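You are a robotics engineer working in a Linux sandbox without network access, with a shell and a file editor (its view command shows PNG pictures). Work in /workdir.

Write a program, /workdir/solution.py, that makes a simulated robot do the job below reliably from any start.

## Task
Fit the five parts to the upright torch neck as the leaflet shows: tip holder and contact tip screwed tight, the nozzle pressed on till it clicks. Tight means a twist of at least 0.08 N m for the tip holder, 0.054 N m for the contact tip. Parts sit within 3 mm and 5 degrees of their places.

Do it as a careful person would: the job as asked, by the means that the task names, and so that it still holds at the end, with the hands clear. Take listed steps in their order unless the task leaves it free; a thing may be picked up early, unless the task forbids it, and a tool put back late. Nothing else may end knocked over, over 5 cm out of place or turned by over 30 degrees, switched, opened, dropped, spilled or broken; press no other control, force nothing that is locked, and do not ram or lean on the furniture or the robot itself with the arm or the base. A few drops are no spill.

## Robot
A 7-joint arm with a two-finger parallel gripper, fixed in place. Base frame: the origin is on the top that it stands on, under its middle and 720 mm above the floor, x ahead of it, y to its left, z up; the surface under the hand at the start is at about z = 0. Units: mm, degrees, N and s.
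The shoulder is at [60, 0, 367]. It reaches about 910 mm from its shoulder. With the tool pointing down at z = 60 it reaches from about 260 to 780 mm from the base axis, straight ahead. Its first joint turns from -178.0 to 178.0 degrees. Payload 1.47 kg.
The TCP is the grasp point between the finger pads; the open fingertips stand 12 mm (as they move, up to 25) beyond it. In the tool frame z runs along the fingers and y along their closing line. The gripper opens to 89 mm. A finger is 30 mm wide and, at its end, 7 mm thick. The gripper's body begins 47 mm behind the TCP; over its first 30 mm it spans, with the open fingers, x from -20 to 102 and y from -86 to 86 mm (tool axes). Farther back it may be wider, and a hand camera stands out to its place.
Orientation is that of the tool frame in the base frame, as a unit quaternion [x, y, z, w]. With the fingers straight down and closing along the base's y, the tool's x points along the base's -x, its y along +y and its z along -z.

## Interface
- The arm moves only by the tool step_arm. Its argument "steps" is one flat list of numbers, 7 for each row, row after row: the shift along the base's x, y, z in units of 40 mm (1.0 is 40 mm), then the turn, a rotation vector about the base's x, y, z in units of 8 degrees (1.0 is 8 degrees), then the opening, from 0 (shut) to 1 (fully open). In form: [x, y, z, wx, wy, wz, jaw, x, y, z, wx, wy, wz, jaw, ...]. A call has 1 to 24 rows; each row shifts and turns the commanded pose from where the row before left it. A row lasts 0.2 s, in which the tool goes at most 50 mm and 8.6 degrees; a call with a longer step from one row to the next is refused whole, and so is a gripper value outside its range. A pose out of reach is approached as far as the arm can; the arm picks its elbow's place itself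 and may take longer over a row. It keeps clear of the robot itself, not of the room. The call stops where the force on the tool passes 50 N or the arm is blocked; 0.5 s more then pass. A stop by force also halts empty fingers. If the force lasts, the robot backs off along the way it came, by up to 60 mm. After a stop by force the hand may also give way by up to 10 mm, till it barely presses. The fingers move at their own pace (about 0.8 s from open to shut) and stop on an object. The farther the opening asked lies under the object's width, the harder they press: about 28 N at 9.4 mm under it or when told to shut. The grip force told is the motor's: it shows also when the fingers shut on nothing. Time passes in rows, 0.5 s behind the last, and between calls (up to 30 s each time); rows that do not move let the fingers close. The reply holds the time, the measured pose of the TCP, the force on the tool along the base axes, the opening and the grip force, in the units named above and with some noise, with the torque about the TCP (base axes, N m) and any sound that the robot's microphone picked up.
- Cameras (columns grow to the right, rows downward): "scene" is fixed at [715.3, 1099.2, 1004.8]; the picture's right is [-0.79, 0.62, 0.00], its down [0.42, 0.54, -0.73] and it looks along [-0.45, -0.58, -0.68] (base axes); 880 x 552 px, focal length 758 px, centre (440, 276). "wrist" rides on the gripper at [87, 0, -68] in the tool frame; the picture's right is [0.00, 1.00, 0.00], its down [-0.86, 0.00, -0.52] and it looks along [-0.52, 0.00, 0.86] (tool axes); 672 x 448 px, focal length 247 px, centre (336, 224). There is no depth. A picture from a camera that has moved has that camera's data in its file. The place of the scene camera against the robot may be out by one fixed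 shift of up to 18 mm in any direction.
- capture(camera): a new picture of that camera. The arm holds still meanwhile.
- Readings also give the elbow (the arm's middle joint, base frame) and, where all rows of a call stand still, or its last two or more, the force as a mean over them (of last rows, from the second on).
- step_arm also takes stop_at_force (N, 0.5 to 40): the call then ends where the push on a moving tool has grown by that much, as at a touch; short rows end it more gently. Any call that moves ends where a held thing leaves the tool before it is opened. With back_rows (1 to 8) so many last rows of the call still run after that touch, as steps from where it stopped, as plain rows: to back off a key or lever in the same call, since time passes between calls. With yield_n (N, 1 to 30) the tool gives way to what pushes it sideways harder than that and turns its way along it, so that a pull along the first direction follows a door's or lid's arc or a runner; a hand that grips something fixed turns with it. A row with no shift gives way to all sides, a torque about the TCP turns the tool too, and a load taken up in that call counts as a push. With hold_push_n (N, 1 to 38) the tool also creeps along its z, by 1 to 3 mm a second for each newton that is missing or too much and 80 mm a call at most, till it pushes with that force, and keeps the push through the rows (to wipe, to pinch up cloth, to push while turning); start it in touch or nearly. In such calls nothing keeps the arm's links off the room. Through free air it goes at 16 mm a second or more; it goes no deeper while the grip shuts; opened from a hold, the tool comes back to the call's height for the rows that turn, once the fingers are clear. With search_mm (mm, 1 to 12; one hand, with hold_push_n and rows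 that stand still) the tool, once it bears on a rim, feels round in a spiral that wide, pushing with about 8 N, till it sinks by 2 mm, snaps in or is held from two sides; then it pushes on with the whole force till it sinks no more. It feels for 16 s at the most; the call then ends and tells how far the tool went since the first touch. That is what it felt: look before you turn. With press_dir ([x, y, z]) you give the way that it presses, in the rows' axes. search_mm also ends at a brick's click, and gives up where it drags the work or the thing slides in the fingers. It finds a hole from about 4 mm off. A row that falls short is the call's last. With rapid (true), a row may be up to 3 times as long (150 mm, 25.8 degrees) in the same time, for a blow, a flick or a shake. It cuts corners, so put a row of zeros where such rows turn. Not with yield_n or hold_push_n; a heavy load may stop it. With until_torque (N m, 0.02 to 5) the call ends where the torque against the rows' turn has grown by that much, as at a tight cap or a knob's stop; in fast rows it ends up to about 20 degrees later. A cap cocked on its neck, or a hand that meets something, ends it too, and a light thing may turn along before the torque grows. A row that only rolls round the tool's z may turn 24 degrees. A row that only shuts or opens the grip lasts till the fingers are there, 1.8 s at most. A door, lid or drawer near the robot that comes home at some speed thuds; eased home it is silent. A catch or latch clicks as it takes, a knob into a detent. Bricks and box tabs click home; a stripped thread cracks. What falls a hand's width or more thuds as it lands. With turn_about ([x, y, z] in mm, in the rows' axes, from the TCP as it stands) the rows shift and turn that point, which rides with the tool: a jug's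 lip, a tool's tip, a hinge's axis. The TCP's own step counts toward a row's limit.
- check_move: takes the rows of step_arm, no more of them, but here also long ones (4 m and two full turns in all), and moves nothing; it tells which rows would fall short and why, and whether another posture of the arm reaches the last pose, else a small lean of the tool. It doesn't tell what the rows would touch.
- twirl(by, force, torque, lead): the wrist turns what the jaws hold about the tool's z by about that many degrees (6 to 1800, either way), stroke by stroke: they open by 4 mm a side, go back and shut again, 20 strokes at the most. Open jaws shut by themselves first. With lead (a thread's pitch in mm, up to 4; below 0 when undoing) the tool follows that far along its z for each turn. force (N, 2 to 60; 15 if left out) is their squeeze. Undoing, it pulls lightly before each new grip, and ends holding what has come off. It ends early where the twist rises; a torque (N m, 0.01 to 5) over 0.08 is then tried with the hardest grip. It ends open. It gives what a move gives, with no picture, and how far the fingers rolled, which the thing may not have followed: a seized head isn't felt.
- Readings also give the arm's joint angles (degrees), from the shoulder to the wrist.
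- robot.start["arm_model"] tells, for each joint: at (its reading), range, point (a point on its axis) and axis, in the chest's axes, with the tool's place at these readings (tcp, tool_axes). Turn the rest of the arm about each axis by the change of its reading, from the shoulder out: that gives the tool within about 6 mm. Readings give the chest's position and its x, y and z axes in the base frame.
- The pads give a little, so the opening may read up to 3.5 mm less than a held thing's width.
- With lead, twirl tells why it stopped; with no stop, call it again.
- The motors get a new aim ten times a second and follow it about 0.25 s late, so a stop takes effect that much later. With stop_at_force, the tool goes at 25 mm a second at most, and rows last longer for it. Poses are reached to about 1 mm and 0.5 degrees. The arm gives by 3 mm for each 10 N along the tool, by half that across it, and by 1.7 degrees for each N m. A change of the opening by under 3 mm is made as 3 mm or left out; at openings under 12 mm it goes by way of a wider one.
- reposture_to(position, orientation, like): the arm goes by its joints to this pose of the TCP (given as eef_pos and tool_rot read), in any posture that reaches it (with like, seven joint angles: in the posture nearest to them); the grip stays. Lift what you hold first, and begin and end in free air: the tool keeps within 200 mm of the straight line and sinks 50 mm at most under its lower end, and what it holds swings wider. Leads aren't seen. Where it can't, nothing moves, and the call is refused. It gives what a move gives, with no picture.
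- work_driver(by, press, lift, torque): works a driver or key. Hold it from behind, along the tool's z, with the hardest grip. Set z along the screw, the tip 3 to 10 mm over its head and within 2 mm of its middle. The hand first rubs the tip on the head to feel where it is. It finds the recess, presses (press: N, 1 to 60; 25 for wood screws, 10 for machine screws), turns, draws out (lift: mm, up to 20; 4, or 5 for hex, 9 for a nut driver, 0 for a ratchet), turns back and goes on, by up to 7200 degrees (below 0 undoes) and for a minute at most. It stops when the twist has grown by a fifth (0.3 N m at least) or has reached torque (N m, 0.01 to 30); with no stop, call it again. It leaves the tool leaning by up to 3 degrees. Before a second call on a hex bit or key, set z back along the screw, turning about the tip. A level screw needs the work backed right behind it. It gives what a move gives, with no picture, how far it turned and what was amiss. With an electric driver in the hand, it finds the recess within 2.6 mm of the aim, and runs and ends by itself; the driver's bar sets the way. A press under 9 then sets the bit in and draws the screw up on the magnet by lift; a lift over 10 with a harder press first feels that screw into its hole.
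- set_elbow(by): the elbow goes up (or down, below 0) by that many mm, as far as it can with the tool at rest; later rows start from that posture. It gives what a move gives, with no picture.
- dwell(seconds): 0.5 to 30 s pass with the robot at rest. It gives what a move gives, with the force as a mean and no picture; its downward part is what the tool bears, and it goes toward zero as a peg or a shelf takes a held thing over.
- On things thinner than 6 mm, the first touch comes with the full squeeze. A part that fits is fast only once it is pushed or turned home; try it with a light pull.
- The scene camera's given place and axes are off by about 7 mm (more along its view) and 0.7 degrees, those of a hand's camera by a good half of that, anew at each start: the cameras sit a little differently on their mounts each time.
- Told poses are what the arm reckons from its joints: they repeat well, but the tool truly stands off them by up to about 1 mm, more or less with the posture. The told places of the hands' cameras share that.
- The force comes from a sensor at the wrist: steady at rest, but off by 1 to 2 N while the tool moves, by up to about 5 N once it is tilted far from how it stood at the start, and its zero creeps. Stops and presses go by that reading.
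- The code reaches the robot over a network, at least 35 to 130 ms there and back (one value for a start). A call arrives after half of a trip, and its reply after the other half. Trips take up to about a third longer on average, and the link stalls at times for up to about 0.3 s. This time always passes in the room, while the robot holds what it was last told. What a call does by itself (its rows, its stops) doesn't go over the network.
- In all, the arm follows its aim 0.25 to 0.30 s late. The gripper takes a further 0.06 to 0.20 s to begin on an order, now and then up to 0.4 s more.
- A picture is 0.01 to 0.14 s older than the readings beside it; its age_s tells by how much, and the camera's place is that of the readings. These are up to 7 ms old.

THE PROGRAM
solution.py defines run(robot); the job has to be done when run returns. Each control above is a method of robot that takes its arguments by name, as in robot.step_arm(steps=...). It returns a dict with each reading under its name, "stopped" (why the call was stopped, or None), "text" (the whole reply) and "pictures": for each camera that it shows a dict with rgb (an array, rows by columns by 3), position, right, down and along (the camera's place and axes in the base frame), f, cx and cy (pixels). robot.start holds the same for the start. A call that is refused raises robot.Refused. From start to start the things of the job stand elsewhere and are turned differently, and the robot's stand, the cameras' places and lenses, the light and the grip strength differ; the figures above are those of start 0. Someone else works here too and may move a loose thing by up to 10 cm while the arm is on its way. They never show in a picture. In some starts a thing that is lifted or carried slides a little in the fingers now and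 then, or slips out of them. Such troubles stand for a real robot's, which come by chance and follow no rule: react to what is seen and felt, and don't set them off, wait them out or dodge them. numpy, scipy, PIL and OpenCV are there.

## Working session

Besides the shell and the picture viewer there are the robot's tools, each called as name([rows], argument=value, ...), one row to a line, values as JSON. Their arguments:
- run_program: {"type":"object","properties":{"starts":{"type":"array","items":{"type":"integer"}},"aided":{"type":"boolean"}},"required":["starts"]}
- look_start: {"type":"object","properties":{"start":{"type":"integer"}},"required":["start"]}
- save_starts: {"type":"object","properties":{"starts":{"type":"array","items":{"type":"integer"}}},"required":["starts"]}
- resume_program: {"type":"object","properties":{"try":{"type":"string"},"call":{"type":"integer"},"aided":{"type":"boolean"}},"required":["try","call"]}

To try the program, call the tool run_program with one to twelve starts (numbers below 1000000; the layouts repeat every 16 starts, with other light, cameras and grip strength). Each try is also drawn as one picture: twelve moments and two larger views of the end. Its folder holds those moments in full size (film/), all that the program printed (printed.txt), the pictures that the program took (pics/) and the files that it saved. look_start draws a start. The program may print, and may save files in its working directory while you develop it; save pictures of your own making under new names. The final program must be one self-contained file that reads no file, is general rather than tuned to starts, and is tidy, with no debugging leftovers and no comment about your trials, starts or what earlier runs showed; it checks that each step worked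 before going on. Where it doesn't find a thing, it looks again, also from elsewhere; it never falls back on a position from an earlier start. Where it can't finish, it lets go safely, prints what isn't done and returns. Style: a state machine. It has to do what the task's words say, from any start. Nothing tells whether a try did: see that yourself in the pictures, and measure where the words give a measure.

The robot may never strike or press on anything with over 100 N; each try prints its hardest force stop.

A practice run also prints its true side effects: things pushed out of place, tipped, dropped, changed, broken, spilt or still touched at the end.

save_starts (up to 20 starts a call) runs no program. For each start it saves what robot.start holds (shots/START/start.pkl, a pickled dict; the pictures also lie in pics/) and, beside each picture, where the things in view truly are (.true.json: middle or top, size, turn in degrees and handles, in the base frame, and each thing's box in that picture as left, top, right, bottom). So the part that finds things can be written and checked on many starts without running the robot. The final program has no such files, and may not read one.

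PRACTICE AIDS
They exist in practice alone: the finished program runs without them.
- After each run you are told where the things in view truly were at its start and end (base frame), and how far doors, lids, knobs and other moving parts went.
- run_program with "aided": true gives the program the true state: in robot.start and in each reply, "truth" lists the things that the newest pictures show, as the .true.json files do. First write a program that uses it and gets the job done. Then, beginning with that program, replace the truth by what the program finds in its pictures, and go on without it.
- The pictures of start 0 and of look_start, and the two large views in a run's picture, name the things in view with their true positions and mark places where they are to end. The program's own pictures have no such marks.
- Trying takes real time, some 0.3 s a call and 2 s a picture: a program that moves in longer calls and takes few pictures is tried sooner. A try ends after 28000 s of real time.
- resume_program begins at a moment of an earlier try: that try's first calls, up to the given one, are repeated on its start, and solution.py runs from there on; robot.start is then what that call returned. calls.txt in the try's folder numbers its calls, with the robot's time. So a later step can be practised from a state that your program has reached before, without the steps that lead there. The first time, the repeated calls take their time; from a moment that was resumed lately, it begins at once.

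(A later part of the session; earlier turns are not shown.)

```bash
cd /workdir; ls; ls dev runs; cat dev/lib1.py; cat dev/vis1.py
```

```text
dev
pics
runs
shots
solution.py
start0
dev:
c0.py
exp_common.py
geo.py
k0.py
k1.py
lib0.py
lib1.py
mont.py
t1.py
t2.py
t3.py
t4.py
t5.py
t6.py
vis1.py

runs:
002_start9
003_start0
004_start0
005_start0
006_start0
007_start0
import numpy as np, pickle, time
from scipy.spatial.transform import Rotation as Rot
np.set_printoptions(precision=2,suppress=True,linewidth=200)
def rz(a): return Rot.from_euler('z',a,degrees=True).as_matrix()
def ry(a): return Rot.from_euler('y',a,degrees=True).as_matrix()
def rx(a): return Rot.from_euler('x',a,degrees=True).as_matrix()
DOWN=np.diag([-1.,1,-1])
def tool(yaw,tilt=0):
    "camera looks toward heading yaw; tilt>0 raises the camera"
    return rz(yaw)@DOWN@ry(tilt)
JP=np.array([[60,0,367],[60,0,367],[60,0,660],[112.5,0,660],[35,0,1002.5],[35,0,1002.5],[-41,0,1099.5],[-41,0,1249.3]])
LO=np.array([-175,-116,-175,-3,-175,-95,-175.]);HI=np.array([175,118,175,181,175,178,175.])
def fk(q):
    q=np.radians(np.atleast_2d(q));n=len(q);R=np.tile(np.eye(3),(n,1,1));p=np.tile(JP[0],(n,1))
    Rs=np.empty((n,8,3,3));ps=np.empty((n,8,3))
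    for j in range(7):
        c,s=np.cos(q[:,j])[:,None],np.sin(q[:,j])[:,None]
        a,b=(0,1) if j%2==0 else (2,0)
        A,B=R[:,:,a].copy(),R[:,:,b].copy();R[:,:,a]=c*A+s*B;R[:,:,b]=c*B-s*A
        Rs[:,j]=R;ps[:,j]=p;p=p+R@(JP[j+1]-JP[j])
    Rs[:,7]=R*[-1,-1,1];ps[:,7]=p
    return ps,Rs
def ik(p,R,q,w=np.array([1,1,3,1,1,1,1.]),it=40):
    q=np.array(np.atleast_2d(q),float)
    for _ in range(it):
        ps,Rs=fk(q);ax=np.stack([Rs[:,j,:,2 if j%2==0 else 1] for j in range(7)],1)
        J=np.concatenate([np.cross(ax,ps[:,7:]-ps[:,:7])/300,ax],2).transpose(0,2,1)/w
        e=np.c_[(p-ps[:,7])/300,Rot.from_matrix(R@Rs[:,7].transpose(0,2,1)).as_rotvec()]
        err=np.linalg.norm(e,axis=1)
        if err.max()<1e-4:break
        d=(J.transpose(0,2,1)@np.linalg.solve(J@J.transpose(0,2,1)+np.eye(6)*(1e-4+.02*err**2)[:,None,None],e[...,None]))[...,0]/w
        q+=np.degrees(d*np.minimum(1,.5/np.maximum(abs(d).max(1),1e-9))[:,None])
    q=(q+180)%360-180;q[:,3]=(q[:,3]+90)%360-90
    return q,(err<1e-3)&(q>LO+3).all(1)&(q<HI-3).all(1)
def best(p,R,q0):
    az=np.degrees(np.arctan2(p[1],p[0]-60));S=[]
    for q5,q6 in ((0,60),(70,70),(-70,70),(0,-40),(70,-50),(-70,-50)):
        for q7 in (-120,0,120): S.append([az,20,0,110,q5,q6,q7])
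    q,ok=ik(p,R,S)
    if not ok.any(): return None
    q=q[ok];c=abs(q[:,2])*2+abs(q[:,4])*.5+abs(q-q0).sum(1)*.1+np.maximum(0,abs(q[:,6])-150)*5+(q[:,5]<0)*30
    return q[c.argmin()]
class A:
    def __init__(s,robot):
        s.r=robot; s.last=robot.start; s.sync(); s.jaw=min(1,s.last['grip_width']/89)
    @property
    def q(s): return np.array(s.last['joint angles'])
    def sync(s):
        s.p=np.array(s.last['eef_pos'],float); s.R=Rot.from_quat(s.last['tool_rot']).as_matrix()
    def show(s,tag=''):
        l=s.last; Rm=Rot.from_quat(l['tool_rot']).as_matrix()
        extra=[x for x in l['text'].split('\n') if x.split(':')[0] not in ('t','eef_pos','tool_rot','ft_force','moment','grip_width','grip_force','joint angles','elbow','chest position','chest axes',"joints allow a turn about the tool's z of")]
        print(tag,'t',l['t'],l['eef_pos'],'e',np.array(l['eef_pos'])-s.p,np.degrees(Rot.from_matrix(Rm@s.R.T).as_rotvec()),'F',l['ft_force'],'M',l['moment'],'w',l['grip_width'],l['grip_force'],np.round(l['joint angles']).astype(int),(l['stopped'] or '')[:50],[x[:90] for x in extra if x!=l['stopped']] or '')
    def move(s,p=None,R=None,jaw=None,v=40,w=8,hold=0,**k):
        p=s.p if p is None else np.array(p,float); R=s.R if R is None else R
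        if jaw is not None: s.jaw=jaw/89
        d=p-s.p; rv=np.degrees(Rot.from_matrix(R@s.R.T).as_rotvec())
        n=int(max(1,np.ceil(np.linalg.norm(d)/v),np.ceil(np.linalg.norm(rv)/w)))
        rows=[list(d/n/40)+list(rv/n/8)+[s.jaw]]*n+[[0]*6+[s.jaw]]*hold
        for i in range(0,len(rows),24):
            s.last=s.r.step_arm(steps=[float(x) for r in rows[i:i+24] for x in r],**k)
            if s.last['stopped']: break
        s.p=p;s.R=R
        if s.last['stopped']: s.sync()
        return s.last
    def swing(s,p,R,q=None):
        p=np.array(p,float)
        if q is None: q=best(p,R,s.q)
        if q is None: print('no ik');return False
        try: s.last=s.r.reposture_to(position=p.tolist(),orientation=Rot.from_matrix(R).as_quat().tolist(),like=q.tolist())
        except s.r.Refused as e: print('refused',e,q);return False
        s.p=p;s.R=R;s.show('swing '+str(np.round(q)));return True
    def snap(s,name,cam='wrist'):
        r=s.r.capture(camera=cam); r['state']=s.last
        pickle.dump(r,open(f'{name}.pkl','wb')); return r
import numpy as np, cv2, pickle, time
from scipy.spatial.transform import Rotation as Rot
from scipy.optimize import least_squares
np.set_printoptions(precision=2,suppress=True,linewidth=200)
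def blur(a,s): return cv2.GaussianBlur(a,(0,0),s)
class View:
    def __init__(s,pic,fix=None):
        s.rgb=pic['rgb'].astype(np.float32);s.f=pic['f'];s.c=np.array([pic['cx'],pic['cy']])-.5
        s.p0=np.array(pic['position'],float);s.R0=Rot.from_matrix(np.array([pic['right'],pic['down'],pic['along']]).T).as_matrix()
        s.set(np.zeros(6) if fix is None else fix)
        L=np.log(blur(s.rgb,.7)+4);a=L[...,0]-L[...,1];b=L[...,2]-L[...,1]
        g=(a<-.17)&(b<-.08)&(s.rgb[...,1]>40)
        s.a=a-np.median(a[g]);s.b=b-np.median(b[g]);s.l=L[...,1]-np.median(L[...,1][g])
        s.bench=(abs(blur(s.a,1))<.11)&(abs(blur(s.b,1))<.09)
    def set(s,fix):
        s.p=s.p0+s.R0@fix[:3];s.R=s.R0@Rot.from_rotvec(np.radians(fix[3:])).as_matrix()
    def project(s,P):
        q=(P-s.p)@s.R;return s.c+s.f*q[...,:2]/np.maximum(q[...,2:],1)
    def rays(s,uv):
        uv=np.asarray(uv,float);return np.concatenate([(uv-s.c)/s.f,np.ones(uv.shape[:-1]+(1,))],-1)@s.R.T
    def lift(s,uv,z=0):
        d=s.rays(uv);return s.p+d*((z-s.p[2])/d[...,2:])
def sample(img,uv,border=0):
    uv=uv.astype(np.float32);return cv2.remap(img,uv[...,0],uv[...,1],cv2.INTER_LINEAR,borderValue=border)
def calibrate(views,centre,verbose=False):
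    fix=np.zeros(6);g=np.arange(-260,260,1.);X,Y=np.meshgrid(g+centre[0],g+centre[1]);G=np.stack([X,Y,0*X],-1)
    for reach in (22,4,3):
        maps=[]
        for v in views:
            v.set(fix);uv=v.project(G)
            m=(sample(cv2.erode(v.bench.astype(np.float32),np.ones((5,5))),uv)>.99).astype(np.float32)
            m=cv2.erode(m,np.ones((7,7)))
            W=sample(np.log(v.rgb.mean(2)+4),uv)*m
            H=(blur(W,1.2)/(blur(m,1.2)+1e-6)-blur(W,5)/(blur(m,5)+1e-6))*m
            maps.append((np.clip(H,-.05,.05),m))
        M=[];h=24
        for i in range(len(views)):
            for j in range(i):
                A,ma=maps[i];B,mb=maps[j];both=cv2.blur(ma*mb,(2*h+1,2*h+1));U=[]
                for y in range(h+reach,520-h-reach,32):
                    for x in range(h+reach,520-h-reach,32):
                        if both[y,x]<.85:continue
                        r=cv2.matchTemplate(B[y-h-reach:y+h+reach+1,x-h-reach:x+h+reach+1],A[y-h:y+h+1,x-h:x+h+1],cv2.TM_CCOEFF_NORMED)
                        _,top,_,(k,l)=cv2.minMaxLoc(r)
                        if top<.35 or min(k,l)==0 or max(k,l)==2*reach:continue
                        dx=k-reach+.5*(r[l,k-1]-r[l,k+1])/(r[l,k-1]+r[l,k+1]-2*top);dy=l-reach+.5*(r[l-1,k]-r[l+1,k])/(r[l-1,k]+r[l+1,k]-2*top)
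                        U.append(np.r_[views[i].project(G[y,x]),views[j].project(G[y,x]+[dx,dy,0]),top])
                if U:M.append((i,j,np.array(U)))
        def res(f):
            for v in views:v.set(f)
            return np.concatenate([(views[i].lift(U[:,:2])-views[j].lift(U[:,2:4]))[:,:2].ravel() for i,j,U in M]+[f/[30,30,30,3,3,3]])
        r=least_squares(res,fix,loss='soft_l1',f_scale=1.);r=least_squares(res,r.x,loss='cauchy',f_scale=.5);fix=r.x
        e=res(fix)
        if verbose:print(fix,len(e)//2,np.median(abs(e)),np.median(np.concatenate([U[:,4] for _,_,U in M])))
    return fix
def load(p,fix=None): return View(list(pickle.load(open(p,'rb'))['pictures'].values())[0],fix)
def mask_of(v,name):
    a,b,l=v.a,v.b,v.l
    if name=='brass': m=(b<-.25)&(a>.1)&(a<.33-.45*b)&(a<.62)
    elif name=='copper': m=(a>.42)&(b<.02)&(a>.33-.45*b)|(a>.62)&(b<.02)
    elif name=='pink': m=(a>.38)&(b>.04)
    elif name=='grey': m=(a>.12)&(a<.37)&(b>.02)&(b<.24)
    return m
def outline(v,m):
    m=m.astype(np.uint8);cs=cv2.findContours(m,cv2.RETR_EXTERNAL,cv2.CHAIN_APPROX_NONE)[0]
    P=np.concatenate([c[:,0] for c in cs]);f=np.zeros(m.shape,np.float32);cv2.drawContours(f,cs,-1,1,-1)
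    gy,gx=np.gradient(blur(f,1.5));n=-np.stack([gx[P[:,1],P[:,0]],gy[P[:,1],P[:,0]]],-1);n/=np.linalg.norm(n,axis=1,keepdims=True)+1e-9
    t=np.arange(-2.5,3.01,.25);S=sample(blur(np.sqrt(v.rgb),.5),P[:,None]+t[:,None]*n[:,None])
    g=np.linalg.norm(S[:,4:]-S[:,:-4],axis=2)*np.exp(-(t[2:-2]-.25)**2/8);w=np.maximum(g-.7*g.max(1,keepdims=True),0)+1e-9
    return P+n*((w*t[2:-2]).sum(1)/w.sum(1))[:,None],n
def poly_sdf(prof,s,r):
    P=np.array([(prof[0][0],-99)]+list(prof)+[(prof[-1][0],-99)],float);d=np.full(s.shape,1e9)
    for A,B in zip(P[:-1],P[1:]):
        e=B-A;t=np.clip(((s-A[0])*e[0]+(r-A[1])*e[1])/(e@e+1e-9),0,1);d=np.minimum(d,(s-A[0]-t*e[0])**2+(r-A[1]-t*e[1])**2)
    ins=(s>P[0,0])&(s<P[-1,0])&(r<np.interp(s,P[1:-1,0],P[1:-1,1]))
    return np.sqrt(d)*np.where(ins,-1,1)
def miss(prof,o,u,p,d):
    L=prof[-1][0]-prof[0][0];mid=o+u*(prof[-1][0]+prof[0][0])/2;t=((mid-p)*d).sum(1)[:,None]
    for span in (L/2+10,L/30+1):
        t=t+np.linspace(-span,span,33);X=p[:,None]-o+t[...,None]*d[:,None];s=X@u;r=np.sqrt(np.maximum((X*X).sum(2)-s*s,0))
        D=poly_sdf(prof,s,r);k=D.argmin(1)[:,None];t=np.take_along_axis(t,k,1)
    return D.min(1)
def blob_at(v,m,P):
    n,lab,st,cen=cv2.connectedComponentsWithStats(cv2.morphologyEx(m.astype(np.uint8),cv2.MORPH_CLOSE,np.ones((3,3))))
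    uv=v.project(np.array(P,float));k=1+np.argmin(np.linalg.norm(cen[1:]-uv,axis=1)+1000*(st[1:,4]<40));return lab==k
def frame(u):
    a=np.cross(u,[1,0,0] if abs(u[0])<.7 else [0,1,0]);a/=np.linalg.norm(a);return a,np.cross(u,a)
def pieces(prof,o,u,n=40):
    a,b=frame(u);t=np.linspace(0,2*np.pi,n,endpoint=False)[:,None];C=np.cos(t)*a+np.sin(t)*b
    rings=[o+s*u+r*C for s,r in prof];return [np.r_[A,B] for A,B in zip(rings[:-1],rings[1:])]
def border(v,solids):
    uv=[v.project(P) for P in solids];lo=np.floor(np.concatenate(uv).min(0))-2;hi=np.concatenate(uv).max(0)+3
    m=np.zeros(((hi-lo)*4).astype(int)[::-1],np.uint8)
    for q in uv: cv2.fillConvexPoly(m,cv2.convexHull(np.round((q-lo)*4).astype(np.int32)),1)
    c=max(cv2.findContours(m,cv2.RETR_EXTERNAL,cv2.CHAIN_APPROX_NONE)[0],key=len)[:,0]/4+lo
    t=np.roll(c,-5,0)-np.roll(c,5,0);n=np.stack([-t[:,1],t[:,0]],1);n/=np.linalg.norm(n,axis=1,keepdims=True)
    k=max(4,len(c)//110);return c[::k],n[::k]
def edges(v,c,n):
    t=np.arange(-3.5,3.51,.25);tan=n[:,::-1]*[1,-1]
    S=sum(sample(v.rgb,(c+k*tan)[:,None]+t[:,None]*n[:,None]) for k in (-1,0,1))/3
    S=np.concatenate([S,np.full(S.shape[:2]+(1,),8.)],2)
    F,B=S[:,:5].mean(1),S[:,-5:].mean(1)
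    w=B-F*((B*F).sum(1)/(F*F).sum(1))[:,None];g=(w*w).sum(1)
    al=np.clip((S*w[:,None]).sum(2)/(g[:,None]+1e-6),-.3,1.3)[:,4:-4]
    cum=np.cumsum(al-.5,1);k=np.clip(cum.argmin(1),0,al.shape[1]-2);i=np.arange(len(c))
    a0,a1=al[i,k],al[i,k+1];pos=t[4:-4][k]+.25*np.clip((.5-a0)/np.maximum(a1-a0,1e-6),0,1)
    return c+n*pos[:,None],(np.sqrt(g)>2.5)&(abs(pos)<2.2)
def refine(model,x,views,rounds=4,step=1e-4):
    for _ in range(rounds):
        prof,o,u=model(x);E=[];p=[];D=[]
        for v in views:
            e,ok=edges(v,*border(v,pieces(prof,o,u)));e=e[ok];r=v.rays(e)
            E.append(e);D.append(r/np.linalg.norm(r,axis=1,keepdims=True));p.append(np.tile(v.p,(len(e),1)))
        p=np.concatenate(p);D=np.concatenate(D)
        r=least_squares(lambda y:np.r_[miss(*model(x+y-100),p,D),(y-100)*.1],np.full(len(x),100.),loss='cauchy',f_scale=.25,diff_step=5e-4,max_nfev=12);x=x+r.x-100
    return x,E,r.fun[:-len(x)]
```

```bash
cd /workdir; cat dev/exp_common.py; cat dev/geo.py; cat dev/mont.py; cat shots/0/pics/000_scene.true.json
```

```text
Z=np.array([0,0,1.])
def U(a,e=0):
    a,e=np.radians([a,e]);return np.array([np.cos(a)*np.cos(e),np.sin(a)*np.cos(e),np.sin(e)])
PROF={'ring':[(0,14),(12,14)],'diff':[(0,11),(20,11)],'hold':[(0,7.4),(.5,7.9),(27.5,7.9),(28,7.4)],
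 'tip':[(0,3.6),(6.2,3.6),(6.21,5.9),(24.5,5.9),(33,3.8)],'noz':[(0,13),(1,14),(44,14),(72,11)]}
FIX=np.array([-1.9,-1.3,-0.75,0.02,0.46,-0.42])
N=np.array([151.7,416.4,0]);B=np.array([141.7,607.6,0])
cnt=[0]
def look(a,name):
    cnt[0]+=1;return View(a.snap(f'{cnt[0]:02d}_{name}')['pictures']['wrist'],FIX)
def coarse(v,name,model,x):
    col={'ring':'grey','noz':'grey','diff':'pink','hold':'brass','tip':'copper'}[name]
    prof,o,u=model(np.array(x,float));m=cv2.morphologyEx(mask_of(v,col).astype(np.uint8),cv2.MORPH_CLOSE,np.ones((5,5)))
    e,_=outline(v,blob_at(v,m,o+u*prof[-1][0]/2));D=v.rays(e);D/=np.linalg.norm(D,axis=1,keepdims=True);p=np.tile(v.p,(len(e),1))
    r=least_squares(lambda y:miss(*model(x+y-100),p,D),np.full(len(x),100.),loss='soft_l1',f_scale=.5,diff_step=5e-4)
    x,E,res=refine(model,x+r.x-100,[v]);print('fit',name,x,'res %.2f'%np.median(abs(res)));return x
def standing(v,name,xy,z=0):
    return np.r_[coarse(v,name,lambda x:(PROF[name],np.r_[x,z],Z),np.array(xy[:2],float)),z]
def lying(v,name,o,az):
    r=max(q[1] for q in PROF[name]);x=coarse(v,name,lambda x:(PROF[name],np.r_[x[:2],r],U(x[2])),np.array([o[0],o[1],az],float));return np.r_[x[:2],r],x[2]
def inhand(a,name,o,u):
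    v=look(a,'in_'+name);l=a.last;p=np.array(l['eef_pos']);R=Rot.from_quat(l['tool_rot']).as_matrix()
    ang=np.degrees(np.arctan2(u[0],-u[2]))
    model=lambda x:(PROF[name],p+R@x[:3],R@np.array([np.sin(np.radians(x[3])),0,-np.cos(np.radians(x[3]))]))
    x,E,res=refine(model,np.r_[o,ang],[v]);print('inhand',name,np.r_[o,ang],'->',x,'res %.2f'%np.median(abs(res)),len(res))
def grip(a,w=0):
    a.move(jaw=w);a.move(hold=1);a.show('grip')
def touch(a,p,f=3,v=1):
    a.move(p,v=v,stop_at_force=f);a.show('touch')
def call(a,fn,**k):
    a.last=getattr(a.r,fn)(**k);a.sync();a.show(fn+str(k))
def neckfit(a,top):
    v=look(a,'neck')
    x,E,res=refine(lambda x:([(86,10.8),(110,10.8),(111,10),(111.01,7.9),(139,7.9)],np.r_[x,0],Z),N[:2].copy(),[v]);print('neck',x,np.median(abs(res)))
def relocate(a,name,o,az,s,S,w,head):
    c=o+U(az)*s;a.swing(np.r_[c[:2],190],tool(az+head));a.move(np.r_[c[:2],70],jaw=w,hold=2)
    o,az=lying(look(a,name),name,o,az);c=o+U(az)*s
    a.move(np.r_[c[:2],27],tool(az+head),v=20,hold=1);a.show();grip(a)
    a.move(a.p+[0,0,170],hold=1);a.show()
    a.swing(S+[0,0,197],tool(311+head));a.move(S+[0,0,31],hold=1);touch(a,S+[0,0,24],v=.7)
    a.move(jaw=w);a.move(hold=1);a.move(S+[0,0,70],hold=2)
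    return lying(look(a,name),name,S-U(311)*s,311)
def standup(a,name,o,az,al,u0,S,w,low=1.5):
    R=tool(az,al);C=o+U(az)*u0;C[2]=low;P=C+15*R[:,0]-25*R[:,2]
    a.swing(P+[0,0,60],R);a.snap('s'+name,'scene');a.move(P+[0,0,15],hold=2);o2,az2=lying(look(a,name),name,o,az)
    touch(a,P,v=2);a.move(hold=1);grip(a);ot=R.T@(o-P);ut=R.T@U(az)
    a.move(P+[0,0,60],hold=1);look(a,'held')
    R2=tool(az,al-90);P2=S-R2@ot
    a.swing(P2+[0,0,50],R2);a.move(P2+[0,0,4],hold=2)
    touch(a,P2-[0,0,3],v=.5);look(a,'stood')
    a.move(jaw=w);a.move(hold=1);look(a,'released');a.move(a.p+[0,0,70])
import numpy as np, pickle, json
def ray(c,u,v):
    d=np.array(c['along'])+np.array(c['right'])*(u-c['cx'])/c['f']+np.array(c['down'])*(v-c['cy'])/c['f']
    return d/np.linalg.norm(d)
def onz(c,u,v,z=0):
    d=ray(c,u,v);p=np.array(c['position']);return p+d*(z-p[2])/d[2]
def proj(c,P):
    q=np.array(P,float)-np.array(c['position']);z=q@np.array(c['along'])
    return np.stack([c['cx']+c['f']*(q@np.array(c['right']))/z,c['cy']+c['f']*(q@np.array(c['down']))/z],-1)
def start(i): return pickle.load(open(f'/workdir/shots/{i}/start.pkl','rb'))
def truth(i):
    T={}
    for c in ('scene','wrist'):
        for t in json.load(open(f'/workdir/shots/{i}/pics/000_{c}.true.json'))['things']: T[t['name']]=t
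    return T
import sys,pickle,numpy as np
from PIL import Image,ImageDraw
def load(p):
    if p.endswith('.pkl'):
        r=pickle.load(open(p,'rb')); return Image.fromarray(list(r['pictures'].values())[0]['rgb'])
    return Image.open(p).convert('RGB')
def mont(files,out,cols=3,crop=None,scale=1):
    ims=[]
    for f in files:
        im=load(f) if isinstance(f,str) else f
        if crop: im=im.crop(crop)
        if scale!=1: im=im.resize((int(im.width*scale),int(im.height*scale)),Image.BICUBIC)
        if isinstance(f,str): ImageDraw.Draw(im).text((3,3),f.split('/')[-1],fill=(255,255,0))
        ims.append(im)
    w=max(i.width for i in ims);h=max(i.height for i in ims)
    W=Image.new('RGB',(w*cols,h*((len(ims)+cols-1)//cols)))
    for k,im in enumerate(ims): W.paste(im,((k%cols)*w,(k//cols)*h))
    W.save(out)
{"time_s": 0.0, "things": [{"name": "insulating ring", "centre": [119.0, 285.0, 6.0], "size": [28.0, 28.0, 12.0], "yaw": 78.0, "tilt": 0, "foot_top_z": [0.0, 12.0], "box": [420, 291, 435, 306]}, {"name": "gas diffuser", "centre": [245.0, 523.0, 10.0], "size": [22.0, 22.0, 20.0], "yaw": -129.0, "tilt": 0, "foot_top_z": [0.0, 20.0], "box": [448, 403, 462, 421]}, {"name": "tip holder", "centre": [49.0, 442.0, 8.0], "size": [16.0, 16.0, 28.0], "yaw": 113.0, "tilt": 90, "foot_top_z": [0.0, 16.0], "box": [503, 322, 521, 336]}, {"name": "contact tip", "centre": [25.0, 532.0, 6.0], "size": [12.0, 12.0, 33.0], "yaw": 116.0, "tilt": 90, "foot_top_z": [-1.0, 13.0], "box": [551, 346, 562, 361]}, {"name": "gas nozzle", "centre": [72.0, 557.0, 14.0], "size": [28.0, 28.0, 72.0], "yaw": -28.0, "tilt": 90, "foot_top_z": [-4.0, 32.0], "box": [535, 352, 561, 394]}]}
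```

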